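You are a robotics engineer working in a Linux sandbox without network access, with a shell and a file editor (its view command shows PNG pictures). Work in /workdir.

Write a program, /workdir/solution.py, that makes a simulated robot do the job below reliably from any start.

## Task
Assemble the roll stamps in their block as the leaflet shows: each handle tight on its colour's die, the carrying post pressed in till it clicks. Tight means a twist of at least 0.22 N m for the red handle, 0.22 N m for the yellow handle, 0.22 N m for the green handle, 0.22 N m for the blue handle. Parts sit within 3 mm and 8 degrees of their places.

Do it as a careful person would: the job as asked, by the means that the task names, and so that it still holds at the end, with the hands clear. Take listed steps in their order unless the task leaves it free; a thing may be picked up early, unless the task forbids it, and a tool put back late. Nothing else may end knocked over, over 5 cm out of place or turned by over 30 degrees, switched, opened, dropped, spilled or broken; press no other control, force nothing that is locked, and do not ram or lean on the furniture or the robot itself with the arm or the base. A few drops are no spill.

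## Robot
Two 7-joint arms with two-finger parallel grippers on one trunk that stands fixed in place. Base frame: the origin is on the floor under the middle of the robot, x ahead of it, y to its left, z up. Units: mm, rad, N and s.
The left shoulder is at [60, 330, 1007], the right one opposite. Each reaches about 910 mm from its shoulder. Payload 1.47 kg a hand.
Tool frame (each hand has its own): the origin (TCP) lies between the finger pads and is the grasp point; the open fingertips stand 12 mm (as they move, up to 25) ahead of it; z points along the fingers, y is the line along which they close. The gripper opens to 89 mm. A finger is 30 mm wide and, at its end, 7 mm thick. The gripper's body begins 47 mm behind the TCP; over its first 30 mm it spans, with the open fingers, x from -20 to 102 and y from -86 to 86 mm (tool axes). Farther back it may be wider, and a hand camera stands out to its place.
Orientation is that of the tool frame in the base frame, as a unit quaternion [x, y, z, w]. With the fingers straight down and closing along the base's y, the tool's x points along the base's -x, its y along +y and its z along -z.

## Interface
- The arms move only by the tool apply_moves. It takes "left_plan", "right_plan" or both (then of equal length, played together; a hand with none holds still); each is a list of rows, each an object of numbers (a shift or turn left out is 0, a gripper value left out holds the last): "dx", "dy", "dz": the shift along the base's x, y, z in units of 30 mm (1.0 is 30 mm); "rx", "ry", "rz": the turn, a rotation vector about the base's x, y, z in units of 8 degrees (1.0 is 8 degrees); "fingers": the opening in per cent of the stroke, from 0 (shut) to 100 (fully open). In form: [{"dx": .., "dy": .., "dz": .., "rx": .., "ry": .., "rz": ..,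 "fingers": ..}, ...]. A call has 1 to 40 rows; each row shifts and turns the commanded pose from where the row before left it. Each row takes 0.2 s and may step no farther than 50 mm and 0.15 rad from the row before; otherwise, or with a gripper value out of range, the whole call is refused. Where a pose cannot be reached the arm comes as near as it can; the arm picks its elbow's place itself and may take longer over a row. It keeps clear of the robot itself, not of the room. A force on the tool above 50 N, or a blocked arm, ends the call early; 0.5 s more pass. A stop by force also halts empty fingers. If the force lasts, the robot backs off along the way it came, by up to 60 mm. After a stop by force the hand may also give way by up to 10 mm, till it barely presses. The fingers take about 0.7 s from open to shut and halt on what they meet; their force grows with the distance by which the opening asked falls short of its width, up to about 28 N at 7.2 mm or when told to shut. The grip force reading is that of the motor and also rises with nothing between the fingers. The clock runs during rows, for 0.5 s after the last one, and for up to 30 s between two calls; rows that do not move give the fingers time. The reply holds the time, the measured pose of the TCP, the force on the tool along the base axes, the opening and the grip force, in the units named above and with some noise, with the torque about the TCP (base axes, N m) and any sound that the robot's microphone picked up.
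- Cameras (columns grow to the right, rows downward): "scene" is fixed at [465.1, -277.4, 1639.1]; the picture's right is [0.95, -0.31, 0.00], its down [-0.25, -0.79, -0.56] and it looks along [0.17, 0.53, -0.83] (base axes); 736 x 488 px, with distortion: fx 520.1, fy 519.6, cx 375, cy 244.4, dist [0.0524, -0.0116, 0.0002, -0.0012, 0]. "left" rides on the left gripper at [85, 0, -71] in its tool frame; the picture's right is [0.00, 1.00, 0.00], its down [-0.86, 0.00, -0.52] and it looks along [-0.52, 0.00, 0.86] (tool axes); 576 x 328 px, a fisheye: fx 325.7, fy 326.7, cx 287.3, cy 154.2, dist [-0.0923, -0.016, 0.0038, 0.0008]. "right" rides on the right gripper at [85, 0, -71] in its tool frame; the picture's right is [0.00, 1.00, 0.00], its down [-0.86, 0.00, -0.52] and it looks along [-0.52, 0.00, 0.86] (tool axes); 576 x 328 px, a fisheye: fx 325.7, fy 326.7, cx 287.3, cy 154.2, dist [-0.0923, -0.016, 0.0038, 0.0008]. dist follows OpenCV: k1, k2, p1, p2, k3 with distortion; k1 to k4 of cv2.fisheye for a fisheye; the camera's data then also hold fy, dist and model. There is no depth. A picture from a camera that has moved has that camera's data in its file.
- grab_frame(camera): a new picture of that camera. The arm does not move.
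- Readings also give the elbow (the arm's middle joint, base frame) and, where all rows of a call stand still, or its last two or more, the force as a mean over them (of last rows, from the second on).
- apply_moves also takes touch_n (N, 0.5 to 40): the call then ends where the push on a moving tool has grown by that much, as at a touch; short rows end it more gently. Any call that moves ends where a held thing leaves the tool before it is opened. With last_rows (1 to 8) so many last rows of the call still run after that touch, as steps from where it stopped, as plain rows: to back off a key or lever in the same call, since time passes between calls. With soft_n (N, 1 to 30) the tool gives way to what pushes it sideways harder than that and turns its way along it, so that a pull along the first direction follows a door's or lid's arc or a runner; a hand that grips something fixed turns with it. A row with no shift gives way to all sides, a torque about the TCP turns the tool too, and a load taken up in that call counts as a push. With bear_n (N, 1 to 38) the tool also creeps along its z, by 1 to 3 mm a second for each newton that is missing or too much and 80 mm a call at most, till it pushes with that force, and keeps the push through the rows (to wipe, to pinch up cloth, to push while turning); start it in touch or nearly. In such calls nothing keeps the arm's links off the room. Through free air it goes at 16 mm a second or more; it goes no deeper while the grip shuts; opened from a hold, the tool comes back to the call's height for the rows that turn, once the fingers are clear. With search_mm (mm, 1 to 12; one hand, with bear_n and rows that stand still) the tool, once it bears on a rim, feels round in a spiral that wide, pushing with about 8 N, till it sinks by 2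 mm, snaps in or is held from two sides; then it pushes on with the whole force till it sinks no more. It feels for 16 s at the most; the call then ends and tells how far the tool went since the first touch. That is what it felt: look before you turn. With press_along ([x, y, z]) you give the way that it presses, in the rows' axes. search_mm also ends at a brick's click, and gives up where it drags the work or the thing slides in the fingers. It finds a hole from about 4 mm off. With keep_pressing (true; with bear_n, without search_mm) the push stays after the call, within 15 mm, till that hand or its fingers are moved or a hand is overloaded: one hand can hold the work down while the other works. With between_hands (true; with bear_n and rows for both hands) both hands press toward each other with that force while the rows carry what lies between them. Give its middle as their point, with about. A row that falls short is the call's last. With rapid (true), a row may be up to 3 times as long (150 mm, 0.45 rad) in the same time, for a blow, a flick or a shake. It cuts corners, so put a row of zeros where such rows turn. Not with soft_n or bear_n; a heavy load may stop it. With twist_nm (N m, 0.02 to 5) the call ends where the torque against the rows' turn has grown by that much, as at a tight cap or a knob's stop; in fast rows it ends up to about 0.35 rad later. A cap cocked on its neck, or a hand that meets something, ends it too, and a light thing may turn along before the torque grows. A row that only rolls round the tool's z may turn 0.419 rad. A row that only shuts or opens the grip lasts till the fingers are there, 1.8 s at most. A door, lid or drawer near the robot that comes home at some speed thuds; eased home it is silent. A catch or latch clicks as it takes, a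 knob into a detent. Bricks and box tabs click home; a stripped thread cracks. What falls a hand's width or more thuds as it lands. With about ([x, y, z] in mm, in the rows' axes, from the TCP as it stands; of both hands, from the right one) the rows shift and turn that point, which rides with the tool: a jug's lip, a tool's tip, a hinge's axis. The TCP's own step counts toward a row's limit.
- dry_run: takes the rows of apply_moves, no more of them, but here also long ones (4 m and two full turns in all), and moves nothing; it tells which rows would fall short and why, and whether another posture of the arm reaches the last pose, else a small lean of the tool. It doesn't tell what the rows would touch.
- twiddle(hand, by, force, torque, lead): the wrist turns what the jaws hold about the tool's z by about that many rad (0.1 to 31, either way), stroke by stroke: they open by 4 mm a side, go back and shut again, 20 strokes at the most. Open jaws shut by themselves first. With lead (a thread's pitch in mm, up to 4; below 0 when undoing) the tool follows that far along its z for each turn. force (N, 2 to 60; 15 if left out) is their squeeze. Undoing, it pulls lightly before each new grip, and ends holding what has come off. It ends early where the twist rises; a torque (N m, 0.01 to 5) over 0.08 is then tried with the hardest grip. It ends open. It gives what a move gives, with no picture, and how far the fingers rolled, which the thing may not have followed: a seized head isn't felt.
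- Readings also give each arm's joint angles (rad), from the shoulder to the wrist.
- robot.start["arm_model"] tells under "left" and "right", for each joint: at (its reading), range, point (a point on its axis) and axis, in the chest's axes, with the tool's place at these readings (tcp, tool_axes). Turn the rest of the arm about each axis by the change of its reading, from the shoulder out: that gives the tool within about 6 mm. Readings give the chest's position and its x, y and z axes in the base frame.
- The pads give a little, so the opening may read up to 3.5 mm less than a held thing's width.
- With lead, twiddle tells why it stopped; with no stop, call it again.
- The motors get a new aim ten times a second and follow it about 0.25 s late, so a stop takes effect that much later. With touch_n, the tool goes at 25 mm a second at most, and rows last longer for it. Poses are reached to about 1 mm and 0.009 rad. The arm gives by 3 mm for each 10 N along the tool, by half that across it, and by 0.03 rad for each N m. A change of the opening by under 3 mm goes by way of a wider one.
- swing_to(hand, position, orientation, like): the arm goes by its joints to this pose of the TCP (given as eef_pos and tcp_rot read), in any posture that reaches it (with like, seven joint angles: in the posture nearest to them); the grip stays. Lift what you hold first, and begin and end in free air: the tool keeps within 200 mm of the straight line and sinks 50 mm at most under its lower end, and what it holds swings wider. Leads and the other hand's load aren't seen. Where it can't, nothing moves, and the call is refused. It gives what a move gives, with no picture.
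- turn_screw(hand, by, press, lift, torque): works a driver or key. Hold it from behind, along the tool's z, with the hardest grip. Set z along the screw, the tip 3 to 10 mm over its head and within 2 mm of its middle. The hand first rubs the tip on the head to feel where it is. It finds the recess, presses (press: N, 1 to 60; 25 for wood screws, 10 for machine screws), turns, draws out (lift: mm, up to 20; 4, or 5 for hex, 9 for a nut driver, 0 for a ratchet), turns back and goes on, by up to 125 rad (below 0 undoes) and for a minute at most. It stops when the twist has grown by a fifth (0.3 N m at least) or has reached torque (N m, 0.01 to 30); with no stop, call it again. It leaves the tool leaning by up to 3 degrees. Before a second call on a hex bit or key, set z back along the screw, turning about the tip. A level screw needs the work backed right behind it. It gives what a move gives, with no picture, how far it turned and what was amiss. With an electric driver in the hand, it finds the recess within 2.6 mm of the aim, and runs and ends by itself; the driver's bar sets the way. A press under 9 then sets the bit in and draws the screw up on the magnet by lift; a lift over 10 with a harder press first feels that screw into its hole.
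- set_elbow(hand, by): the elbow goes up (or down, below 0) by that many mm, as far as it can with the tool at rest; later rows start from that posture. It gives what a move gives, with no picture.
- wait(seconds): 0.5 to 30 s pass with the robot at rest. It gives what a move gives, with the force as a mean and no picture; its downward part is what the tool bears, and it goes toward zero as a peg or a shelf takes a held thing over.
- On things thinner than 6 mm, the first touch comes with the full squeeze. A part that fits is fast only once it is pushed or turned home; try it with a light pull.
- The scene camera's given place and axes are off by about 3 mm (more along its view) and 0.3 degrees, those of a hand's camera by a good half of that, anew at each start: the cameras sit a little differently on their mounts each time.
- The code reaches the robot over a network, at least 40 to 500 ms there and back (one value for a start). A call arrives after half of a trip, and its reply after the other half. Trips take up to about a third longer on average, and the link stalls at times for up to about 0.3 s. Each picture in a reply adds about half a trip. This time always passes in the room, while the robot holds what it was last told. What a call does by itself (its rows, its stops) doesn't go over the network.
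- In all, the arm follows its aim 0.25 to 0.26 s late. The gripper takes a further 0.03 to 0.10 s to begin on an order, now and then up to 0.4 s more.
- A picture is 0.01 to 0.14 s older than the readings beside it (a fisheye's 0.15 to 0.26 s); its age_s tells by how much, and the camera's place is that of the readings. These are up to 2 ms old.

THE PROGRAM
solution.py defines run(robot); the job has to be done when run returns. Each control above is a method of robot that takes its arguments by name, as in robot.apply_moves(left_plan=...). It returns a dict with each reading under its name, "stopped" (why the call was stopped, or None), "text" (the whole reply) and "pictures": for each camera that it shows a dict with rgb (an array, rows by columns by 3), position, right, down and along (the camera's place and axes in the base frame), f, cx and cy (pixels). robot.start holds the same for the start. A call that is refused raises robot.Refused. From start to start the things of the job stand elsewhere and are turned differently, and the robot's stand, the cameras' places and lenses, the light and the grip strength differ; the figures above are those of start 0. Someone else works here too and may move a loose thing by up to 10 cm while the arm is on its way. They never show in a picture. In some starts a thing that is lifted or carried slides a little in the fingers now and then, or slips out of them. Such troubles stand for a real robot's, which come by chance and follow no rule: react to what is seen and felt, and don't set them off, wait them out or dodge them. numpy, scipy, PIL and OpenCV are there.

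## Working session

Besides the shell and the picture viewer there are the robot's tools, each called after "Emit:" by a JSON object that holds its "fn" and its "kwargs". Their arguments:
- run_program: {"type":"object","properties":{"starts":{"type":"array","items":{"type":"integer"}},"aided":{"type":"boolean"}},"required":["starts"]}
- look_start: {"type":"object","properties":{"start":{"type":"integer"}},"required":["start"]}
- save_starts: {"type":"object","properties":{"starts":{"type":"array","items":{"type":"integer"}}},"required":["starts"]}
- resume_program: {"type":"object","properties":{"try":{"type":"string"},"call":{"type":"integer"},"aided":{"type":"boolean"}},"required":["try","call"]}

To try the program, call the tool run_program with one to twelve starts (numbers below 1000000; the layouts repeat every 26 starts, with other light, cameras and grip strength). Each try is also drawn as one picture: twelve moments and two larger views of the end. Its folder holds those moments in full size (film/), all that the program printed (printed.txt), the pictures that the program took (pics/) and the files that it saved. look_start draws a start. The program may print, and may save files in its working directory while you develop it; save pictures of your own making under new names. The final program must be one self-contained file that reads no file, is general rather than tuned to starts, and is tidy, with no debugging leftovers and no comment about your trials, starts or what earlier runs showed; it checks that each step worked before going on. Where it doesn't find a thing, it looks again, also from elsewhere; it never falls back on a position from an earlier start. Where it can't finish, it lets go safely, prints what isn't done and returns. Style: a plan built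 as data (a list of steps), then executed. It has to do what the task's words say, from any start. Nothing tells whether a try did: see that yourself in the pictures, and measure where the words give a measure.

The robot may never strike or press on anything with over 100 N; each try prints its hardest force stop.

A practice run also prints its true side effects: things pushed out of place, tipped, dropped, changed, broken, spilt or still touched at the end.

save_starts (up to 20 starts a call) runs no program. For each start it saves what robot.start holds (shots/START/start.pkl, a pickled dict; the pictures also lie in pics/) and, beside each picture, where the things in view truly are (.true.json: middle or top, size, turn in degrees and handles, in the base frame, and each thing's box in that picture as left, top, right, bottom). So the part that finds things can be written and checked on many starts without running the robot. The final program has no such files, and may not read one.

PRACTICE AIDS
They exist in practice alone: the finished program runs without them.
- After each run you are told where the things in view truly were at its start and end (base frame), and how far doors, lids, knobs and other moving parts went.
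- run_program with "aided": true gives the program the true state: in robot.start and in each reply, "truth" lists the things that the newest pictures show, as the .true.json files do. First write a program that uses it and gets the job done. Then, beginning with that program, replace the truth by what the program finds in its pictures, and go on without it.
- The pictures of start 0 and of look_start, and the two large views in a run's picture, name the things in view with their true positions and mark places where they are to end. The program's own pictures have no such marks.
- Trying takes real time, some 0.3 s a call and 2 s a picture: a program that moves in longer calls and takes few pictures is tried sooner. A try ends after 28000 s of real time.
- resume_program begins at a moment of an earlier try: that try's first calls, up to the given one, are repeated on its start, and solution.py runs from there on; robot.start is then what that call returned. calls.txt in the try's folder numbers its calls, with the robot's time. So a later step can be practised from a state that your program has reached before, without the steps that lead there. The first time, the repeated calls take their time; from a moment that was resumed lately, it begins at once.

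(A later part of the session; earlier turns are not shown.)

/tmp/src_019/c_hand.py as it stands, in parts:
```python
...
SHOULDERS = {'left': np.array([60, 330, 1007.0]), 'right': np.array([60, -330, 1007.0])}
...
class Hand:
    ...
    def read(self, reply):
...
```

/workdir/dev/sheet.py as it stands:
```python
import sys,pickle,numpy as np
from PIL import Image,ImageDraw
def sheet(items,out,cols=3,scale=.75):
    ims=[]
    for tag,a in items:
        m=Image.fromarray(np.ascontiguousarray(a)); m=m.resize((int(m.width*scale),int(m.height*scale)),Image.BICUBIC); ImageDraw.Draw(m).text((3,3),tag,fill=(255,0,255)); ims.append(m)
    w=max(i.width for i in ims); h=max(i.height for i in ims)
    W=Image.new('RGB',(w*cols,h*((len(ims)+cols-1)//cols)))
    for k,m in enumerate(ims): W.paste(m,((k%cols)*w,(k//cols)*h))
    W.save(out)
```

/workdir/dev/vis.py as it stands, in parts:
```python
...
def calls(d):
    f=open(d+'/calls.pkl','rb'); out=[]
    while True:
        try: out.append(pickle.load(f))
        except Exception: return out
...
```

```bash
cd /workdir; sed -n 1,290p src/f_job.py
```

```text
# ---------------------------------------------------------------- the job

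PARKED = {side: shift(500, 1.3 * shoulder[1], 1060) @ pointing(0, 0) for side, shoulder in SHOULDERS.items()}
SURVEY = [('right', 600, -80, 0, 32), ('right', 780, -60, 0, 42),      # hand, x, y, yaw, lean
          ('left', 600, 460, 0, 32), ('left', 790, 450, 0, 42), ('left', 790, 200, 0, 42), ('left', 610, 200, 0, 35)]
SECOND_SURVEY = [('left', 620, 90, -30, 25), ('left', 740, 260, -10, 30), ('left', 640, 350, 40, 20),
                 ('left', 740, 500, 20, 30), ('right', 720, -40, 25, 30), ('right', 620, -190, -20, 25)]
CALIBRATION = [([210], [130, 110, 90]), ([200], [70, 50]), ([290], [0]),        # distances, yaws to choose from
               ([170], [0]), ([200], [-70, -50]), ([210], [-130, -110, -90])]
CLOSE_LOOKS = [([200, 260, 320], yaws) for yaws in ([70, 55, 40], [0], [-70, -55, -40])]
SURVEY_HEIGHT = 985.0
TRAVEL_GAP = 22.0
PITCH, THREAD_LENGTH = 1.3, 5.0
TRIES = 8
SNUG, TIGHT = 0.1, (0.30, 0.27, 0.245)     # N m; the highest that the pads can pass on is used


def note(*words):
    pass


class Job:
    def __init__(self, robot):
        self.robot = robot
        self.hands = {side: Hand(robot, side) for side in SHOULDERS}
        self.parts = {part.name: part for part in make_parts()}
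        self.block = self.leaflet = self.stand = None
        self.main = None            # the hand that works at the block
        self.busy = None            # the hand that is out over the table
        self.block_doubted = self.block_confirmed = False

    @property
    def loose(self):
        return [part for part in self.parts.values() if not part.seated]

    @property
    def seated(self):
        return [part for part in self.parts.values() if part.seated]

    def solids(self, parts):
        """(solid, pose) for the fixed things and for these parts, as far as they are known."""
        things = [(BLOCK, self.block), (LEAFLET, self.leaflet), (STAND, self.stand)]
        things += [(part.shape, part.pose) for part in parts]
        return [(solid, pose) for shape, pose in things if pose is not None for solid in shape.solids]

    def room(self, without=None):
        return Room(self.solids(part for part in self.parts.values() if part is not without))

    def assembly(self):
        """The shape of the block with what is seated in it."""
        return Shape(BLOCK.solids + [solid.placed(inverse(self.block) @ part.pose)
                                     for part in self.seated for solid in part.shape.solids], marks=BLOCK.marks)

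    # ------------------------------------------------------------ moving about

    def use(self, side):
        """The hand of that side, once the other one is out of its way."""
        if self.busy is not self.hands[side]:
            self.clear_hands()
        self.busy = self.hands[side]
        return self.busy

    def travel(self, hand, goal, opening=None):
        """Goes to the goal, up and over whatever stands in the way."""
        points = gripper_points(hand.width, opening or hand.width)
        if hand.part:
            points = np.vstack([points, carried(hand.hold, hand.part.shape.skin)])
        room = self.room(without=hand.part)
        way = np.array([hand.aim, *between(hand.side, hand.aim, goal, 10, 4)])
        lack = TRAVEL_GAP - room.clearances(hand.side, way, points, room.wide)[0]
        level = (way[:, 2, 3] + lack).max()
        via = [raised(pose, max(0, level - pose[2, 3])) for pose in (hand.aim, goal)] if lack.max() > 0 else []
        hand.go(goal, opening, via=via)

    def look_from(self, side, tool):
        hand = self.use(side)
        self.travel(hand, tool, STROKE)
        return hand.look(enough=300)

    # ------------------------------------------------------------ seeing where things are

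    def find_block(self, views):
        rough = find_pattern(views, BLOCK_PATTERN, TABLE + BLOCK_TOP, np.arange(0, 180, 3))
        poses = [rough, rough @ turn(Z, 180)]
        if self.block is not None:
            poses = [min(poses, key=lambda pose: angle(pose[:3, 0], self.block[:3, 0]))]
        shape = self.assembly()
        for view in views:
            view.known = []
        score, pose = max((best_match(views, shape, [pose], 8) for pose in poses), key=lambda result: result[0])
        note('block', score, pose)
        if score > DOUBTFUL:
            self.move_block(pose)
            self.block_confirmed, self.block_doubted = self.block_doubted, False
        return score > DOUBTFUL

    def find_leaflet(self, views):
        if self.leaflet is None:
            self.account_for(views)
            score, pose = best_match(views, LEAFLET, [find_pattern(views, LEAFLET_PATTERN, TABLE, span(50, 2.5))], 12)
            note('leaflet', score, pose)
            self.leaflet = pose if score > DOUBTFUL else None
        return self.leaflet is not None

    def move_block(self, pose):
        for part in self.seated:
            part.pose = pose @ inverse(self.block) @ part.pose
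        self.block = pose

    def measure_block(self, view):
        """Measures the block anew from close by."""
        score, pose = match(view, self.assembly(), [self.block], 3)
        note('measure block', score, inverse(self.block) @ pose)
        if score > DOUBTFUL:
            self.move_block(pose)
        elif not self.block_confirmed:
            self.block_doubted = True
            raise Trouble('the block is not where it was')

    def account_for(self, views, but=None):
        """Tells the views what in them is known already."""
        for view in views:
            view.known = self.solids(part for part in self.parts.values() if part.sure and part is not but)

    def explained(self, point, eye, gap):
        """Whether the point lies on or behind the leaflet or a part that has a pose."""
        things = [(LEAFLET, self.leaflet)] + [(part.shape, part.pose) for part in self.parts.values() if part.pose is not None]
        return any(np.linalg.norm(carried(pose, shape.skin) - point, axis=1).min() < gap
                   or not shape.unhidden(carried(inverse(pose), point[None]), carried(inverse(pose), eye))[0]
                   for shape, pose in things)

    def assign(self, views):
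        """Gives each missing part the pose of its best sighting."""
        self.account_for(views)
        kinds = {part.shape: part for part in self.loose if part.pose is None}.values()
        found = [sighting for view in views for sighting in sightings(view, kinds, self.block)]
        for score, shape, pose, eye in sorted(found, key=lambda sighting: -sighting[0]):
            part = next((part for part in self.loose if part.shape is shape and part.pose is None), None)
            if part and not self.explained(carried(pose, shape.middle), eye, 0.3 * np.ptp(shape.corners[:, 0]) + 6):
                part.pose, part.sure = pose, score > SURE and pose[2, 2] == 1 and part.last_seen is None
                if shape is POST and part.sure:
                    self.stand, part.pose = pose, raised(pose, STAND_FLOOR)
                note('assigned', part.name, score, pose)

    def locate(self, part, places):
        """Looks at one place after the other from several sides, till the part shows in whatever attitude."""
        part.sure = False
        for place in places:
            stations = {side: viewpoints(self.room(), side, place, CLOSE_LOOKS) for side in SHOULDERS}
            side = max(SHOULDERS, key=lambda side: (len(stations[side]), self.hands[side] is self.main))
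            if not stations[side]:
                continue
            views = [self.look_from(side, tool) for tool in stations[side]]
            self.account_for(views)
            score, pose = best_fit(views, part, place, self.block)
            note('locate', part.name, place, side, len(views), score, pose)
            if score > LIKELY:
                part.pose, part.sure = pose, True
                if part.last_seen is None or np.linalg.norm(part.middle - part.last_seen) > 8:
                    part.barred = set()
                if part.shape is POST and part.upright and abs(pose[2, 3] - TABLE - STAND_FLOOR) < 2:
                    self.stand = raised(pose, -STAND_FLOOR)
                seat = part.aligned(self.block @ part.seat, pose)
                x, y, z = (pose - seat)[:3, 3]
                if max(np.hypot(x, y), z) < 2.5 and angle(pose[:3, 0], seat[:3, 0]) + angle(pose[:3, 2], Z) < 8:
                    part.pose, part.seated = seat, True
                return
        part.pose = None

    def find_parts(self, views):
        """Finds the loose parts that are not known to be anywhere. Returns whether all were found."""
        for part in self.loose:
            self.account_for(views, but=part)
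            if part.sure and not any(match(view, part.shape, [part.pose], 3)[0] > LIKELY
                                     for view in views if view.sees(part.middle[None])[0]):
                part.lose()
        self.assign(views)
        for part in self.loose:
            if not part.sure:
                self.account_for(views)
                places = [point for point in crossings(views, part.shape.colour) if not self.explained(point, point + Z, 15)]
                places = [None if part.pose is None else part.middle, *places[:2], part.last_seen]
                self.locate(part, [place for place in places if place is not None])
        return all(part.sure for part in self.loose)

    def sight(self, hand, part, reach):
        """Measures from close by where the part lies. Returns the view."""
        view, poses = hand.look(), [twisted(part.pose, np.r_[0, 0, 0, 0, 0, yaw], part.middle) for yaw in (0, -6, 6)]
        score, seen = match(view, part.shape, poses, reach)
        note('sight', part.name, score, inverse(part.pose) @ part.aligned(seen, part.pose))
        if score < LIKELY - 0.04:
            raise Trouble(f'the {part.name} is not where it was seen')
        part.pose = part.aligned(seen, part.pose)
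        return view

    def check_hold(self, hand, view):
        """Measures how the part sits in the fingers. Returns whether it has slid."""
        shape, pose, hinge = hand.part.shape, hand.tool @ hand.seeming, hand.tool[:3, 1]
        middle, pads = carried(pose, shape.middle), carried(hand.tool, (fingertip(hand.width) - 8) * Z)
        end_on = shape is POST and hand.width > 40      # then only its foot tells how it is tilted
        tilt = np.r_[np.cross(hinge, middle - pads) * np.pi / 180, hinge]
        slides = np.array([np.r_[-Z, 0, 0, 0], np.r_[0.4 * np.cross(hinge, Z), 0, 0, 0] if end_on else tilt])
        tries = [twisted(pose, amounts @ slides, middle) for amounts in product(np.arange(-1, 9, 0.7), span(10, 1.5))]
        seen = max(tries, key=lambda pose: view.edge_scores(shape, pose, np.zeros((1, 3)))[0])
        seen = refine([view], shape, seen, slides)
        near_score, near = match(view, shape, [pose], 0.3, np.c_[hand.tool[:3, :2].T, np.zeros((2, 3))])
        score, before = view.score(shape, seen), max(view.score(shape, pose), near_score * (apart(near, pose) < 0.7))
        if max(score, before) < DOUBTFUL:
            raise Trouble(f'the {hand.part.name} does not show in the fingers')
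        note('hold', hand.part.name, before, score, inverse(pose) @ seen)
        seen = seen if score > before + 0.1 else pose
        if end_on:
            seen = post_as_seen(view, seen)
            note('foot', inverse(pose) @ seen)
        slid = np.linalg.norm(carried(seen, shape.corners) - carried(pose, shape.corners), axis=1).max() > 1.5 + end_on
        if slid:
            hand.hold = inverse(hand.tool) @ seen @ inverse(hand.seeming) @ hand.hold
            hand.seeming = inverse(hand.tool) @ seen
        return slid

    def check_seated(self, hand, part):
        """Looks whether the part that was just let go sits in its place."""
        score, seen = match(hand.look(self.solids(self.seated)), part.shape, [part.pose], 1.5)
        note('seated', part.name, score, inverse(part.pose) @ part.aligned(seen, part.pose))
        if score < LIKELY - 0.08 or apart(seen, part.pose) > 2.5:
            part.lose()
            raise Trouble(f'the {part.name} does not sit in its place')
        part.seated, self.block_confirmed = True, False

    # ------------------------------------------------------------ taking and putting

    def pick(self, hand, part, transfer):
        grasp = transfer.grasp
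        part.pose = transfer.pick @ inverse(grasp.tool)
        try:
            self.travel(hand, raised(transfer.pick, HOVER), grasp.opening)
            self.sight(hand, part, 8)
            hand.go(raised(part.pose @ grasp.tool, 24), step=15)
            self.sight(hand, part, 4)
            if hand.lower(part.pose @ grasp.tool, 6) > 2.5 and hand.reply['stopped']:
                raise Trouble(f'the fingers met something on their way to the {part.name}')
            hand.set_fingers(0)
            if abs(hand.width - grasp.width + 1) > 3.5:
                raise Trouble(f'the fingers did not get hold of the {part.name}')
            view = self.sight(hand, part, 4)
        except Trouble:
            part.lose()
            part.barred.add((hand.side, grasp.key))
            hand.set_fingers(grasp.opening)
            raise
        hand.part, hand.hold = part, inverse(hand.tool) @ part.pose
        hand.seeming = inverse(hand.tool) @ refine([view], part.shape, part.pose, np.eye(6)[[0, 1, 2, 5]])
        note('picked', part.name, hand.width, hand.hold, inverse(hand.hold) @ hand.seeming)

    def release(self, hand, opening):
        hand.set_fingers(opening)
        hand.part = None
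        hand.rise(45)

    def bring_over(self, hand, place, gap):
        """Carries the held part to gap above the place and makes sure how it is held. Returns the view."""
        room = self.room(without=hand.part)
        for first in (True, False, False):
            goal = place @ inverse(hand.hold)
            if np.isinf(room.costs(hand.side, goal[None], [hand.width, hand.width + 8], gap, -3.5, slack=1)[0]):
                raise Trouble(f'the {hand.part.name} sits badly in the fingers')
            if first and apart(hand.aim, goal) > gap + 6:
                self.travel(hand, raised(goal, gap + 15))
            hand.go(raised(goal, gap), step=10)
            view = hand.look()
            if not self.check_hold(hand, view):
                break
        view.blinds += [(solid, hand.tool @ hand.hold) for solid in hand.part.shape.solids]
        return view

    def put_down(self, hand, transfer):
        part = hand.part
        self.bring_over(hand, transfer.place, 12)
        hand.lower(raised(transfer.place @ inverse(hand.hold), -10), 2.5)
        hand.set_fingers(hand.width + 6)
        part.pose, part.barred = transfer.place, set()
        self.release(hand, transfer.grasp.opening)
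        if transfer.ending == 'tip':
            self.locate(part, [part.middle])

    def drag(self, part, room):
        """Presses on a part that can't be grasped where it lies, and draws it over the table."""
        found = plan_drag(room, part)
        if found is None:
            part.lose()
```

```bash
cd /workdir; sed -n 290,560p src/f_job.py; cat dev/debug.py dev/drop.py
```

```text
            part.lose()
            part.barred = set()
            raise Trouble(f'there is no way to take the {part.name}')
        side, tools = found
        note('drag', part.name, side, tools[0], tools[-1])
        hand = self.use(side)
        self.travel(hand, raised(tools[0], 25), 0)
        hand.set_fingers(0)
        hand.lower(raised(tools[0], -4), 3)
        hand.bear_down([raised(tool, hand.aim[2, 3] - tool[2, 3]) for tool in tools], 4)
        hand.rise(30)
        part.pose = tools[-1] @ inverse(tools[0]) @ part.pose
        self.locate(part, [part.middle])

    def peck(self, hand, goal, depth):
        """Lifts the held part off the rim and tries the likeliest spots around, till it sinks."""
        spots = box(span(3, 0.3), span(3, 0.3), [0])
        chances = np.exp(-(spots ** 2).sum(1) / 3)
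        for _ in range(10):
            landed = ((hand.tool - goal) @ hand.hold)[:3, 3] * [1, 1, 0]
            chances *= 1 - 0.9 * np.exp(-((spots - landed) ** 2).sum(1))
            aim = shift(*spots[chances.argmax()]) @ goal
            hand.follow([raised(hand.aim, 4), raised(aim, depth + 4), raised(aim, depth + 4)])
            if hand.lower(raised(aim, -2), 4) < depth + 0.5:
                return

    def insert(self, hand, part, place):
        """Lowers the held part into or onto its seat. Returns whether it sank in; it is still held."""
        for _ in range(4):
            view = self.bring_over(hand, part.aligned(self.block @ part.seat, place), part.depth + 7)
            self.measure_block(view)
            if part.shape is POST and hand.width > 40:
                hand.hold = hand.seeming = inverse(hand.tool) @ post_as_seen(view, hand.tool @ hand.hold)
            part.pose = part.aligned(self.block @ part.seat, place)
            goal = part.pose @ inverse(hand.hold)
            hand.go(raised(goal, part.depth + 6), step=10)
            left = hand.lower(raised(goal, -2), 4) - 2
            note('lowered', part.name, left, hand.force, inverse(goal) @ hand.tool)
            if left > part.depth - 2:
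                if part.shape is POST:
                    self.peck(hand, goal, part.depth)
                elif self.check_hold(hand, hand.look()):
                    continue
                else:
                    hand.bear_down([hand.aim] * 5, 8, search_mm=4)
            if 1.5 < hand.tool[2, 3] - goal[2, 3] < part.depth - 1:
                hand.lower(raised(goal, -3), 10)
            note('sunk', hand.tool[2, 3] - goal[2, 3], inverse(goal) @ hand.tool)
            if hand.tool[2, 3] - goal[2, 3] < part.guided:
                return True
        return False

    def fetch(self, part):
        """Takes the part up for its seat, by way of the table where one grasp won't do."""
        for _ in range(8):
            if part.pose is None:
                raise Trouble(f'the {part.name} was not found')
            room, seat = self.room(without=part), self.block @ part.seat
            transfer = (plan_transfer(room, part, seat, self.main.side, SPARE_OPENING)
                        or plan_transfer(room, part, seat, self.main.side, TIGHT_OPENING))
            if transfer is None:
                self.drag(part, room)
                continue
            note('plan', part.name, transfer.side, transfer.grasp.key, transfer.ending, transfer.pick, transfer.place)
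            hand = self.use(transfer.side)
            self.pick(hand, part, transfer)
            if transfer.ending == 'seat':
                return transfer.place
            self.put_down(hand, transfer)
        raise Trouble(f'the {part.name} could not be brought to the block')

    def put_aside(self, hand):
        """Sets the held part down on a free spot, tilted as it is now."""
        part, room = hand.part, self.room(without=hand.part)
        part.pose = hand.tool @ hand.hold
        places = np.array([part.resting(*spot, turn(Z, yaw) @ part.pose)
                           for spot, yaw in product(free_spots(room, part, 6), range(0, 360, 20))])
        costs = room.costs(hand.side, places @ inverse(hand.hold), [hand.width, hand.width + SPARE_OPENING], least=-2)
        part.pose = places[costs.argmin()]
        self.travel(hand, raised(part.pose @ inverse(hand.hold), 50))
        hand.lower(raised(hand.aim, -62), 2.5)
        self.release(hand, hand.width + SPARE_OPENING)
        self.locate(part, [part.middle])

    # ------------------------------------------------------------ the steps

    def get_ready(self):
        for hand in self.hands.values():
            hand.swing(PARKED[hand.side])

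    def survey(self):
        """Finds the block, the leaflet and the loose parts, from more places if need be."""
        views = []
        for stations in (SURVEY, SECOND_SURVEY):
            views += [self.look_from(side, shift(x, y, SURVEY_HEIGHT) @ pointing(yaw, lean)) for side, x, y, yaw, lean in stations]
            in_sight = self.find_block(views) and self.find_leaflet(views)
            if in_sight and self.find_parts(views):
                return
        if not in_sight:
            raise Trouble('the block or the leaflet was not found')

    def calibrate_camera(self):
        """Looks at the block from several sides to learn how the working hand's camera sits."""
        self.main = self.hands[min(SHOULDERS, key=lambda side: np.linalg.norm(self.block[:3, 3] - SHOULDERS[side]))]
        stations = viewpoints(self.room(), self.main.side, carried(self.block, BLOCK_TOP * Z), CALIBRATION)
        views = [self.look_from(self.main.side, tool) for tool in stations]
        block, correction = calibrate(views, best_match(views, BLOCK, [self.block], 10)[1])
        note('calibrated', len(views), [view.score(BLOCK, block) for view in views], block, correction)
        if len(views) < 3 or min(view.score(BLOCK, block) for view in views) < LIKELY:
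            self.block_doubted = True
            raise Trouble('the block could not be measured')
        self.block, self.main.mount = block, self.main.mount @ correction

    def place_part(self, name):
        part, hand = self.parts[name], self.main
        if part.seated:
            return
        place = self.fetch(part)
        hand.clicked = False
        if not self.insert(hand, part, place):
            raise Trouble(f'the {name} did not go into its seat')
        self.release(hand, hand.width + 12)
        self.check_seated(hand, part)

    def start_handle(self, name):
        """Sets the handle on its stud and turns it, pressing lightly, till the thread has taken."""
        part, hand = self.parts[name], self.main
        if part.seated:
            return
        place = self.fetch(part)
        start, length = longest_turn(self.room(without=part), hand.side, place, inverse(hand.hold), [hand.width, hand.width + 12])
        spare = max(0, length - 140) / 2
        self.insert(hand, part, place @ turn(Z, start - spare))
        pose = hand.aim @ hand.hold
        hand.bear_down([pose @ turn(Z, -yaw) @ inverse(hand.hold) for yaw in np.arange(0, length - 2 * spare + 1, 6)], 5)
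        note('started', length, inverse(part.pose) @ hand.tool @ hand.hold, hand.force)
        self.release(hand, hand.width + 12)
        self.check_seated(hand, part)

    def tighten_handle(self, name):
        """Turns the handle stroke by stroke till it is snug, then up to the twist asked for."""
        part, hand = self.parts[name], self.use(self.main.side)
        faces, opening = part.faces[0], part.faces[0].width + 11
        room, pose = self.room(without=part), raised(self.block @ part.seat, -THREAD_LENGTH / 2)
        tools = [grasp_at(faces, lean, fingertip(faces.width)) for lean in range(0, 46, 5)]
        strokes = [(tool, *longest_turn(room, hand.side, raised(pose, -2), tool, [faces.width, opening])) for tool in tools]
        tool, start, length = max(strokes, key=lambda stroke: min(stroke[2], 200) - angle(stroke[0][:3, 2], -Z))
        note('stroke', name, angle(tool[:3, 2], -Z), start, length)
        if length < 30:
            raise Trouble(f'there is no room to turn the {name}')

        def at(yaw, sunk=0.0):
            return raised(pose, -sunk) @ turn(Z, start - yaw) @ tool

        def stroke(most, step, twist):
            """One grip and turn, and back with open fingers. Returns whether the twist was reached."""
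            hand.set_fingers(0)
            note('grip', hand.width, hand.force, hand.reply[f'{hand.side}_gripper_force'], inverse(hand.aim) @ hand.tool)
            if abs(hand.width - faces.width) > 4:
                self.release(hand, opening)
                raise Trouble(f'the fingers did not get hold of the {name}')
            stopped = hand.follow([at(yaw, PITCH * yaw / 360) for yaw in np.arange(step, most + 1, step)], twist_nm=twist)
            turned = (yaw_of(at(0)) - yaw_of(hand.tool) + 20) % 360 - 20
            note('turned', turned, twist, stopped and stopped[:60], hand.force, hand.torque)
            hand.set_fingers(opening)
            hand.follow([at(yaw) for yaw in np.linspace(turned, 0, 2 + int(abs(turned) / 8))])
            return bool(stopped)

        self.travel(hand, raised(at(0), 45), opening)
        hand.go(at(0), step=10)
        snug = any(stroke(length, 8, SNUG) for _ in range(int(2 * 360 * THREAD_LENGTH / PITCH / length)))
        tight = snug and any(stroke(min(length, 44), 2, twist) for twist in TIGHT)
        hand.rise(45)
        if not tight:
            raise Trouble(f'the {name} did not come tight')
        part.pose = raised(self.block @ part.seat, -THREAD_LENGTH)

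    def press_post(self, name):
        """Presses on the post's bar with the shut fingers, unless it has clicked already."""
        part, hand = self.parts[name], self.use(self.main.side)
        if not hand.clicked:
            top = carried(part.pose, part.shape.corners[:, 2].max() * Z)
            tools = np.array([shift(*top) @ pointing(heading(part.pose[:3, 0]) + yaw, lean) @ shift(z=-fingertip(0))
                              for yaw, lean in product(range(0, 360, 90), range(0, 21, 5))])
            tool = tools[self.room(without=part).costs(hand.side, tools, [0], 25).argmin()]
            self.travel(hand, raised(tool, 25), 0)
            hand.set_fingers(0)
            hand.lower(raised(tool, -3), 4)
            hand.bear_down([hand.aim] * 12, 20)
            note('pressed', hand.clicked, inverse(tool) @ hand.tool)
            hand.rise(30)
        if not hand.clicked:
            raise Trouble('the post did not click')

    def clear_hands(self):
        hand = self.busy
        if hand:
            self.travel(hand, PARKED[hand.side])
            hand.swing(PARKED[hand.side])
            self.busy = None

    # ------------------------------------------------------------ when a step goes wrong

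    def free_hand(self, trouble):
        """Lifts the working hand clear and sets down what it still holds."""
        hand = self.busy
        if hand:
            hand.relax()
            if hand.part and (isinstance(trouble, Slip) or hand.width < 2):
                hand.part.pose = hand.part.resting(*hand.tool[:2, 3], TABLE)
                hand.part.lose()
                hand.part = None
            hand.rise(40)
            if hand.turned_over:
                hand.rise(SURVEY_HEIGHT - hand.tool[2, 3])
                hand.swing(hand.aim)
            if hand.part:
                self.put_aside(hand)

    def attempt(self, action, *arguments):
        """Does a step, looking around anew after a mishap. Returns the trouble that it could not get past."""
        trouble = None
        for _ in range(TRIES):
            try:
                note('STEP', action, *arguments)
                if trouble:
                    self.free_hand(trouble)
                    if self.main and (self.block_doubted or not all(part.sure for part in self.loose)):
                        self.survey()
                getattr(self, action)(*arguments)
                return None
            except (Trouble, self.robot.Refused) as error:
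                note('TROUBLE', error)
                trouble = error
        return trouble

    def give_up(self, trouble):
        with suppress(Trouble, self.robot.Refused):
            self.free_hand(trouble)
        with suppress(Trouble, self.robot.Refused):
            self.clear_hands()


PLAN = ([('get_ready',), ('survey',), ('calibrate_camera',)]
        + [('place_part', f'{colour} die') for colour in COLOURS]
        + [('place_part', f'{colour} ferrule') for colour in COLOURS]
        + [(action, f'{colour} handle') for colour in COLOURS for action in ('start_handle', 'tighten_handle')]
        + [('place_part', 'post'), ('press_post', 'post'), ('clear_hands',)])


def run(robot):
    job = Job(robot)
    for number, step in enumerate(PLAN):
        trouble = job.attempt(*step)
        if trouble:
            job.give_up(trouble)
            undone = dict.fromkeys(name for _, *names in PLAN[number:] for name in names)
            print(f'Stopped, as {trouble}. Not fitted: {", ".join(undone) or "nothing"}.')
            return
    print('All four stamps are assembled and the post has clicked.')


# ---- practice only: log to files
import pickle as _pk, time as _time, traceback as _tb
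_log = open('log.txt', 'w'); _state = dict(n=0, clock=0, pics=0, job=None); _run = run; _Job = Job
def _fmt(w):
    if isinstance(w, np.ndarray) and w.shape == (4, 4):
        return '<%s|%s>' % (' '.join('%.1f' % v for v in w[:3, 3]), ' '.join('%.1f' % v for v in np.degrees(Rotation.from_matrix(w[:3, :3]).as_rotvec())))
    if isinstance(w, (np.ndarray, list, tuple)): return '[' + ' '.join(_fmt(v) for v in w) + ']'
    return '%.2f' % w if isinstance(w, (float, np.floating)) else str(w)
def note(*words):
    _log.write('%d %.0fs p%d ' % (_state['n'], _state['clock'], _state['pics']) + ' '.join(map(_fmt, words)) + '\n'); _log.flush()
class Job(_Job):
    def __init__(self, robot):
        super().__init__(robot); _state['job'] = self
class _Spy:
    def __init__(s, r): s.r = r; s.start = r.start; s.Refused = r.Refused; s.f = open('calls.pkl', 'wb'); s.last = r.start
    def __getattr__(s, name):
        def call(**kw):
            _state['n'] += 1
            rep = getattr(s.r, name)(**kw); job = _state['job']
            if 'clock' in rep: _state['clock'] = rep['clock']
            rec = {k: v for k, v in rep.items() if k != 'pictures'}
            extra = {}
            if name == 'grab_frame':
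                _state['pics'] += 1; pic = dict(list(rep['pictures'].values())[0]); pic['rgb'] = cv2.imencode('.png', np.ascontiguousarray(pic['rgb']))[1]
                h = job.hands.get(kw['camera'])
                extra = dict(pic=pic, block=job.block, leaflet=job.leaflet, parts={n: (p.pose, p.seated) for n, p in job.parts.items()})
                if h: extra.update(tool=h.tool, width=h.width, mount=h.mount, held=h.part and h.part.name, hold=h.hold, aim=h.aim, seeming=h.seeming)
            elif rep.get('heard') or (rep.get('stopped') and 'touch_n' not in kw and 'twist_nm' not in kw) or 'out of reach' in rep['text']:
                note('   reply', rep.get('heard'), rep.get('stopped'), 'OUT OF REACH' * ('out of reach' in rep['text']))
            _pk.dump((_state['n'], name, kw, rec, extra), s.f); s.f.flush()
            return rep
        return call
def run(robot):
    t0 = _time.process_time()
    try: _run(_Spy(robot))
    except Exception: note('CRASH', _tb.format_exc()); print(_tb.format_exc()[-400:])
    note('END cpu', _time.process_time() - t0)


# ---- practice only: each part is let go once on its way, to exercise the recovery
_go = Hand.go; _dropped = set(); _rng = None
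def _dropping_go(self, goal, opening=None, step=30, via=()):
    if self.part and self.part.name not in _dropped and apart(self.aim, goal) > 60:
        _dropped.add(self.part.name)
        corners = [*via, goal]
        poses = [p for a, b in zip([self.aim, *corners], corners) for p in between(self.side, a, b, 15)]
        k = max(3, int(len(poses) * _rng.uniform(0.15, 0.7)))
        poses = [within_reach(self.side, p) for p in poses[:k]]
        if _rng.random() < 0.5 and 'post' not in self.part.name:
            last = raised(poses[-1], 15)
            poses += [twisted(last, np.r_[0, 0, 0, a * np.cross(unit((last[:3, 3] - SHOULDERS[self.side]) * [1, 1, 0]), Z)], last[:3, 3]) for a in (0, 7, 14, 21, 28)]
        self.follow(poses); note('DROP', self.part.name, self.tool)
        self.set_fingers(STROKE)
        raise Slip('let go')
    return _go(self, goal, opening, step, via)
Hand.go = _dropping_go
TRIES = 5
def _run(robot):
    global _rng
    _rng = np.random.default_rng(int(10 * robot.start['left_eef_pos'][0]))
    job = Job(robot); bad = []
    for step in PLAN:
        if step[0] in ('tighten_handle', 'press_post') or (len(step) > 1 and step[1].split()[0] in bad): continue
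        trouble = job.attempt(*step)
        if trouble:
            note('FAILED', step, trouble); print('FAILED', step, trouble); job.give_up(trouble)
            if len(step) < 2: return
            bad.append(step[1].split()[0])
            if len(bad) > 1: return
            if job.parts[step[1]].pose is None: del job.parts[step[1]]
```

```bash
cd /workdir; for f in ed lay t5 t8 t11 t12 rep show; do echo "#### $f"; cat dev/$f.py; done
```

```text
#### ed
def sub(p, old, new, count=1):
    p='/workdir/src/'+p; s=open(p).read(); assert old in s, (p, old[:60]); open(p,'w').write(s.replace(old,new,count))
def block(p, start, end, new):
    p='/workdir/src/'+p; s=open(p).read(); a=s.index(start); b=s.index(end,a) if end else len(s); open(p,'w').write(s[:a]+new+s[b:])
#### lay
exec(open('/workdir/dev/vis.py').read())
def things(s):
    out={}
    for f in glob.glob(f'/workdir/shots/{s}/pics/*.true.json'):
        for t in json.load(open(f))['things']:
            if 'centre' in t: out[(t['name'],tuple(t['centre']))]=t
    return list(out.values())
class R: start=pickle.load(open('/workdir/shots/0/start.pkl','rb'))
def job_of(s,rng=None):
    job=Job(R); T=things(s); fer=[c+' ferrule' for c in COLOURS]
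    job.leaflet=pickle.load(open('/workdir/dev/leaflets.pkl','rb'))[s]; job.main=job.hands['left']
    for t in T:
        n=t['name']; x,y,_=t['centre']; pose=shift(x,y,TABLE)@turn(Z,t.get('yaw',0)); k=n.split()
        if 'block' in n: job.block=pose
        elif 'post' in n: job.stand=pose@turn(Z,90); job.parts['post'].pose=raised(job.stand,6)
        elif n=='ferrule': job.parts[fer.pop(0)].pose=pose
        elif k[-1] in('die','handle'): job.parts[k[0]+' '+k[-1]].pose=pose
        elif 'leaflet' in n or 'sheet' in n: job.leaflet=pose@turn(Z,90)@shift(-60)
    return job
if __name__=='__main__':
    import collections; D=collections.defaultdict(list)
    for s in range(26):
        for t in things(s):
            if not any(w in t['name'] for w in('die','handle','ferrule','post','block')): D[t['name']].append(t['centre']+t.get('size',[0,0,0]))
        j=job_of(s); m=[n for n,p in j.parts.items() if p.pose is None]
        if m or j.block is None: print(s,m,j.block is None)
    for k,v in D.items(): print(k,len(v),np.min(v,0),np.max(v,0))
#### t5
__name__='x'; exec(open('/workdir/dev/lay.py').read())
def route(job,part):
    out=[]
    for _ in range(8):
        room,seat=job.room(without=part),job.block@part.seat
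        t=plan_transfer(room,part,seat,'left',16); tight=''
        if t is None: t=plan_transfer(room,part,seat,'left',7); tight='!'
        if t is None:
            d=plan_drag(room,part)
            if d is None: return out+['NONE'],None
            m=d[1][-1]@inverse(d[1][0]); part.pose=m@part.pose; out.append('D%s%d(%d,%d)'%(d[0][0].upper(),angle(d[1][0][:3,2],-Z),*m[:2,3])); continue
        out.append("%s%s%d%s"%(tight+"s"*int(t.grasp.width<8),t.side[0].upper(),t.grasp.key[2],'' if t.ending=='seat' else t.ending[0]+('%d'%angle(t.place[:3,2],Z) if t.place[2,2]<.99 else '')))
        part.pose=t.place
        if t.ending=='seat': return out,t
        if t.ending=='tip': part.pose=part.resting(*part.middle[:2],TABLE,turn(Z,17))
    return out+['LOOP'],None
def stroke(job,part):
    faces,opening=part.faces[0],45
    room,pose=job.room(without=part),raised(job.block@part.seat,-2.5)
    tools=[grasp_at(faces,lean,fingertip(faces.width)) for lean in range(0,46,5)]
    strokes=[(tool,*longest_turn(room,'left',raised(pose,-2),tool,[34,opening])) for tool in tools]
    tool,start,length=max(strokes,key=lambda s:min(s[2],200)-angle(s[0][:3,2],-Z)); return '%d/%d'%(angle(tool[:3,2],-Z),length)
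if sys.argv[1]=='all':
  for s in map(int,sys.argv[2:]):
    job=job_of(s); row=[]; t0=time.time()
    for step in PLAN:
        if step[0] in('place_part','start_handle'):
            p=job.parts[step[1]]; r,t=route(job,p); p.pose=job.block@p.seat; p.seated=True
            if step[0]=='start_handle' and t: r[-1]+='(%d;%s)'%(longest_turn(job.room(without=p),'left',t.place,t.grasp.tool,[34,46])[1],stroke(job,p))
            row.append('>'.join(r))
    print(s,' '.join(row),'%.0fs'%(time.time()-t0),flush=True)
#### t8
import sys; sys.argv=[sys.argv[0],'none']+sys.argv[1:]; exec(open('/workdir/dev/t5.py').read())
rng=np.random.default_rng(int(sys.argv[2])); N=int(sys.argv[3]); kinds=sys.argv[4].split(',')
for kind in kinds:
  for k in range(N):
    s=rng.integers(26); job=job_of(s); rest=int(kind[-1]); n='post' if kind.startswith('post') else COLOURS[rng.integers(4)]+' '+kind[:-1]; part=job.parts[n]
    for st in PLAN:
        if st[1:]==(n,): break
        if st[0] in('place_part','start_handle'): p=job.parts[st[1]]; p.pose=job.block@p.seat
    room=job.room(without=part); a,b=part.pose[:3,3],(job.block@part.seat)[:3,3]
    while True:
        c=a+(b-a)*rng.random()+rng.normal(0,35,3); pose=part.resting(c[0],c[1],TABLE,turn(Z,rng.uniform(0,360))@part.rests[rest])
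        cells=room.cells(carried(pose,part.shape.skin))
        if c[0]>530 and c[1]<585 and room.tight[cells[:,0],cells[:,1]].max()==TABLE: break
    part.pose=pose; t0=time.time(); gap=cv2.distanceTransform((room.tight==TABLE).astype(np.uint8),cv2.DIST_L2,5)[cells[:,0],cells[:,1]].min()*2+4
    print(kind,s,n[0],c[:2].round(),'ax%d gap%d'%(heading(pose[:3,2]),gap),'>'.join(route(job,part)[0]),'%.0fs'%(time.time()-t0),flush=True)
#### t11
exec(open('/workdir/dev/vis.py').read())
# t11.py run last_pic 'part name' x y z : replay best_fit
class R: start=pickle.load(open('/workdir/shots/0/start.pkl','rb'))
def replay(d,k,name,place,show=False):
    pics=[(rep,e) for n,nm,kw,rep,e in calls(d) if nm=='grab_frame'][k-3:k]; job=Job(R); e=pics[0][1]; job.block,job.leaflet=e['block'],e['leaflet']
    for n,(p,s) in e['parts'].items():
        if n!=name and p is not None: job.parts[n].pose,job.parts[n].sure,job.parts[n].seated=p,True,s
    views=[view_of(e) for r,e in pics]; job.account_for(views); part=job.parts[name]; t0=time.time()
    score,pose=best_fit(views,part,np.array(place),job.block)
    mid=carried(pose,part.shape.corners[:,2].max()/2*Z)
    T=[t for r,e in pics for t in r.get('truth',[]) if name.split()[-1] in t['name'] and ('ferrule' in name or 'post' in name or name.split()[0] in t['name'])]
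    t=min(T,key=lambda t:np.linalg.norm(t['centre']-mid)) if T else None
    print(d[-11:],k,name,'score%.2f tilt%.0f'%(score,angle(pose[:3,2],Z)),t and ('true%s err%.1f'%(t.get('tilt'),np.linalg.norm(t['centre']-mid))),'%.0fs'%(time.time()-t0),flush=True)
    if show:
        print(np.round(crossings(views,part.shape.colour)[:4]))
        return np.hstack([draw(v,[(part.shape,pose)]) for v in views])
if __name__=='__main__':
    ims=[replay('runs/019_start22',310,'blue handle',[687,-132,758],True),replay('runs/019_start21',321,'post',[909,-15,773],True)]
    cv2.imwrite('pics/show.png',np.vstack(ims)[...,::-1])
#### t12
exec(open('/workdir/dev/vis.py').read())
import re
for d in sys.argv[1:]:
    C=calls(d); L=open(d+'/log.txt').read().split('\n')
    for l in L:
        m=re.match(r'(\d+) \S+ p(\d+) drag (.*) (left|right) <(.*?)\|(.*?)> <(.*?)\|',l)
        if not m: continue
        n0=int(m[1]); name=m[3]; side=m[4]; a,b=(np.array(m[k].split(),float) for k in (5,7)); rv=np.radians(np.array(m[6].split(),float))
        seq=[c for c in C if c[0]>n0]; low=next(c for c in seq if 'touch_n' in c[2]); bear=next(c for c in seq if 'bear_n' in c[2])
        before=[c for c in C if c[0]<=n0 and c[1]=='grab_frame'][-1]; after=[c for c in seq if c[1]=='grab_frame'][:3]
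        key=lambda t: name.split()[-1] in t['name'] and ('ferrule' in name or 'post' in name or name.split()[0] in t['name'])
        tb=min([t for c in [c for c in C if c[0]<=n0 and c[1]=='grab_frame'][-3:] for t in c[3].get('truth',[]) if key(t)],key=lambda t:np.linalg.norm(t['centre']-a),default=None)
        ta=min([t for c in after for t in c[3].get('truth',[]) if key(t)],key=lambda t:np.linalg.norm(t['centre']-(a+b)/2),default=None)
        print(d[-2:],name,side[0],'lean%d'%angle(Rotation.from_rotvec(rv).as_matrix()[:,2],-Z),'plan',(b-a)[:2].round(),'touch dz%.1f%s'%(low[3][side+'_eef_pos'][2]-a[2],'' if low[3]['stopped'] else ' NO'),'end dz%.1f'%(bear[3][side+'_eef_pos'][2]-a[2]),
              tb and 'from %s t%s'%(np.round(tb['centre']).astype(int),tb.get('tilt')),tb and ta and 'moved %s t%s'%((np.array(ta['centre'])-tb['centre'])[:2],ta.get('tilt')))
#### rep
exec(open('/workdir/dev/vis.py').read())
C=calls(sys.argv[1])
for n,name,kw,rep,e in C:
    if int(sys.argv[2])<=n<=int(sys.argv[3]) and name!='grab_frame':
        h=kw.get('hand') or ('left' if 'left_plan' in kw else 'right'); T=tool_of(rep,h); _,sp,b=arm_state(h,T)
        t=rep['text']; i=t.find('out of reach')
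        print(n,name[:5],h[0],len(kw.get(h+'_plan',[])),{k:v for k,v in kw.items() if k.endswith(('_n','_mm','_nm'))},T[:3,3].round(1),'yaw%d lean%d sp%.0f b%.2f'%(yaw_of(T),angle(T[:3,2],-Z),sp,b),'w%.0f'%rep[h+'_width'],np.round(rep[h+'_joint angles'],2),rep[h+'_contact_force'],t[max(0,i-60):i+130].replace('\n',' ') if i>=0 else '')
#### show
exec(open('/workdir/dev/vis.py').read())
# show.py run p1 p2 ...  : pictures (numbered as in the log) with the believed poses before the picture was used
d=sys.argv[1]; want=[int(a) for a in sys.argv[2:] if a[0]!='-']; zoom=2 if '-z' in sys.argv else 1
pics=[(n,rep,e) for n,name,kw,rep,e in calls(d) if name=='grab_frame']
P={p.name:p for p in make_parts()}; ims=[]
for k in want:
    n,rep,e=pics[k-1]; v=view_of(e)
    items=[(BLOCK,e['block'])] if e['block'] is not None else []
    for name,(pose,seated) in e['parts'].items():
        if name==e.get('held'): items.append((P[name].shape,e['tool']@e['hold']))
        elif pose is not None: items.append((P[name].shape,pose))
    im=draw(v,[] if '-n' in sys.argv else [(s,p) for s,p in items if len(v.outline(s,p)[0])],zoom)
    cv2.putText(im,'p%d'%k,(3,14),0,.5,(255,0,255)); ims.append(im)
    if '-t' in sys.argv:
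        print('p%d'%k,e.get('held'),e.get('held') and carried(e['tool']@e['hold'],np.array([0,0,np.ptp(P[e['held']].shape.corners[:,2])/2])).round(1))
        for t in rep.get('truth',[]):
            if e.get('held') and e['held'].split()[-1] in t['name'] and 'centre' in t and np.linalg.norm(np.array(t['centre'])-e['tool'][:3,3])<70: print('   ',{k:v for k,v in t.items() if k not in('box','size')})
c=2 if zoom==2 or len(ims)<=4 else 3
while len(ims)%c and len(ims)>1: ims.append(ims[0]*0)
cv2.imwrite('/workdir/pics/show.png',np.vstack([np.hstack(ims[i:i+c]) for i in range(0,len(ims),c)])[...,::-1])
```

```bash
cd /workdir; ls runs | tail -20; for s in 18 19 20 21 22 23; do echo "== $s"; grep -E "TROUBLE|FAILED|CRASH" runs/019_start$s/log.txt | grep -v "let go" | cut -c1-170 | head -14; done
```

```text
017_start2
017_start24
017_start25
017_start7
018_start11
018_start12
018_start13
018_start14
018_start15
018_start17
018_start4
018_start5
018_start6
018_start9
019_start18
019_start19
019_start20
019_start21
019_start22
019_start23
== 18
265 522s p95 TROUBLE the red ferrule was not found
289 566s p104 TROUBLE there is no way to take the red ferrule
313 631s p113 TROUBLE there is no way to take the red ferrule
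337 694s p122 TROUBLE there is no way to take the red ferrule
337 694s p122 FAILED [place_part red ferrule] there is no way to take the red ferrule
806 1644s p267 TROUBLE row 7 steps farther than a row can; nothing moved
809 1646s p267 TROUBLE row 5 steps farther than a row can; nothing moved
812 1649s p267 TROUBLE row 5 steps farther than a row can; nothing moved
815 1652s p267 TROUBLE row 5 steps farther than a row can; nothing moved
815 1652s p267 FAILED [place_part post] row 5 steps farther than a row can; nothing moved
== 19
81 156s p31 TROUBLE the yellow die is not where it was seen
217 407s p80 TROUBLE the part slipped out of the fingers
453 828s p163 TROUBLE the blue ferrule is not where it was seen
485 889s p175 TROUBLE the blue ferrule is not where it was seen
517 946s p187 TROUBLE the part slipped out of the fingers
639 1212s p225 TROUBLE the part slipped out of the fingers
701 1348s p244 TROUBLE the part slipped out of the fingers
== 20
76 178s p29 TROUBLE the red die is not where it was seen
118 275s p44 TROUBLE the red die is not where it was seen
244 579s p86 TROUBLE the yellow die does not show in the fingers
269 633s p92 TROUBLE the left arm fell short
274 638s p92 TROUBLE the left arm fell short
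279 644s p92 TROUBLE the left arm fell short
279 644s p92 FAILED [place_part yellow die] the left arm fell short
291 659s p92 TROUBLE the left arm fell short
296 663s p92 TROUBLE the left arm fell short
301 668s p92 TROUBLE the left arm fell short
306 673s p92 TROUBLE the left arm fell short
311 678s p92 TROUBLE the left arm fell short
311 678s p92 FAILED [place_part green die] the left arm fell short
== 21
116 300s p39 TROUBLE the red die is not where it was seen
162 440s p55 TROUBLE the red die is not where it was seen
191 521s p66 TROUBLE the red die is not where it was seen
236 656s p82 TROUBLE the red die is not where it was seen
236 656s p82 FAILED [place_part red die] the red die is not where it was seen
577 1357s p194 TROUBLE the fingers met something on their way to the blue ferrule
621 1435s p210 TROUBLE the yellow handle is not where it was seen
774 1742s p261 TROUBLE the fingers met something on their way to the green handle
1027 2513s p345 TROUBLE the post was not found
1109 2902s p381 TROUBLE the post was not found
1191 3295s p417 TROUBLE the post was not found
1273 3685s p453 TROUBLE the post was not found
1273 3685s p453 FAILED [place_part post] the post was not found
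== 22
100 271s p34 TROUBLE the red die is not where it was seen
148 414s p49 TROUBLE the red die is not where it was seen
192 553s p64 TROUBLE the red die is not where it was seen
468 1151s p156 TROUBLE the red ferrule is not where it was seen
497 1211s p167 TROUBLE the red ferrule is not where it was seen
524 1270s p177 TROUBLE the red ferrule is not where it was seen
986 2221s p331 TROUBLE the blue handle was not found
1060 2392s p361 TROUBLE the blue handle was not found
1134 2558s p391 TROUBLE the blue handle was not found
1208 2722s p421 TROUBLE the blue handle was not found
1208 2722s p421 FAILED [start_handle blue handle] the blue handle was not found
== 23
239 543s p88 TROUBLE the green die was not found
285 631s p106 TROUBLE the green die was not found
337 744s p127 TROUBLE the green die was not found
383 828s p145 TROUBLE the green die was not found
383 828s p145 FAILED [place_part green die] the green die was not found
479 990s p176 TROUBLE the red ferrule is not where it was seen
508 1040s p187 TROUBLE the red ferrule is not where it was seen
```

```bash
cd /workdir; cat dev/vis.py; cat > dev/t13.py <<'E'
exec(open('/workdir/dev/vis.py').read())
for d in sorted(glob.glob('runs/01[789]_*')):
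    rows=[]
    for n,name,kw,rep,e in calls(d):
        if name in('apply_moves','swing_to'):
            for h in SHOULDERS:
                j=rep[h+'_joint angles']
                if abs(j[4])>1.9 or j[5]<0: rows.append((n,h[0],round(j[4],2),round(j[5],2)))
    print(d[5:],len(rows),rows[:3])
E
python3 dev/t13.py
```

```text
import sys,pickle,time,json,glob; sys.path.insert(0,'/workdir/dev')
from sheet import sheet
from cam0 import load
for _f in sorted(glob.glob('/workdir/src/*.py')): exec(compile(open(_f).read(),_f,'exec'))
def shape_of(n):
    c=n.split()[0]
    return BLOCK if 'block' in n else DIES[c] if n.endswith('die') else HANDLES[c] if n.endswith('handle') else FERRULE if n=='ferrule' else POST if 'post' in n else None
def draw(view,items,zoom=1,col=(255,0,255),img=None):
    im=cv2.resize((view.rgb if img is None else img).clip(0,255).astype(np.uint8),None,fx=zoom,fy=zoom,interpolation=cv2.INTER_CUBIC)
    for sh,pose in items:
        for u,v in view.project(view.outline(sh,pose)[0]): cv2.circle(im,(int(round((u+.5)*zoom-.5)),int(round((v+.5)*zoom-.5))),1 if zoom>2 else 0,col,-1)
    return im
def crop(view,sh,pose,zoom=4,r=None,size=300):
    c=view.project(carried(pose,sh.corners)); m=(c.min(0)+c.max(0))/2; r=r or np.ptp(c,axis=0).max()*.65; zoom=max(1,int(round(size/2/r)))
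    im=draw(view,[(sh,pose)],zoom); a=cv2.getRectSubPix(im,(int(2*r*zoom),)*2,tuple(float(x) for x in np.round(m*zoom))); return cv2.resize(a,(size,size),interpolation=cv2.INTER_AREA)
def masks(view):
    im=np.zeros(view.rgb.shape,np.uint8)+90
    for k,c in dict(dark=(0,0,0),white=(255,255,255),brown=(140,70,30),red=(255,0,0),yellow=(255,230,0),green=(0,200,0),blue=(0,60,255)).items(): im[view.colours[k]]=c
    return im
def tool_of(rd,h):
    T=shift(*rd[h+'_eef_pos']); T[:3,:3]=Rotation.from_quat(rd[h+'_tcp_rot']).as_matrix(); return T
def calls(d):
    f=open(d+'/calls.pkl','rb'); out=[]
    while True:
        try: out.append(pickle.load(f))
        except Exception: return out
def view_of(e,blinds=(),mount=None):
    pic=dict(e['pic']); pic['rgb']=cv2.imdecode(pic['rgb'],1)
    return View(pic,e['tool']@(e['mount'] if mount is None else mount),[*(finger_blinds(e['tool'],e['width']) if 'tool' in e else []),*blinds],300)
def fmt(w): return '<%s|%s>'%(' '.join('%.1f'%v for v in w[:3,3]),' '.join('%.1f'%v for v in np.degrees(Rotation.from_matrix(w[:3,:3]).as_rotvec())))
np.set_printoptions(suppress=True,linewidth=200)
017_start0 0 []
017_start1 0 []
017_start10 0 []
017_start13 0 []
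017_start16 0 []
017_start17 0 []
017_start2 0 []
017_start24 0 []
017_start25 0 []
017_start7 0 []
018_start11 0 []
018_start12 0 []
018_start13 0 []
018_start14 0 []
018_start15 0 []
018_start17 0 []
018_start4 0 []
018_start5 0 []
018_start6 0 []
018_start9 0 []
019_start18 0 []
019_start19 7 [(420, 'l', 0.53, -0.03), (421, 'l', 0.53, -0.03), (422, 'l', 0.53, -0.03)]
019_start20 64 [(247, 'l', 1.76, -1.44), (248, 'l', 1.73, -1.4), (249, 'l', 1.73, -1.4)]
019_start21 11 [(36, 'l', 0.58, -0.08), (37, 'l', 0.57, -0.07), (38, 'l', 0.57, -0.07)]
019_start22 17 [(645, 'l', -0.12, -0.01), (646, 'l', -0.12, -0.01), (647, 'l', -0.12, -0.01)]
019_start23 7 [(397, 'l', 0.04, -0.34), (398, 'l', 0.06, -0.34), (399, 'l', 0.06, -0.34)]
```

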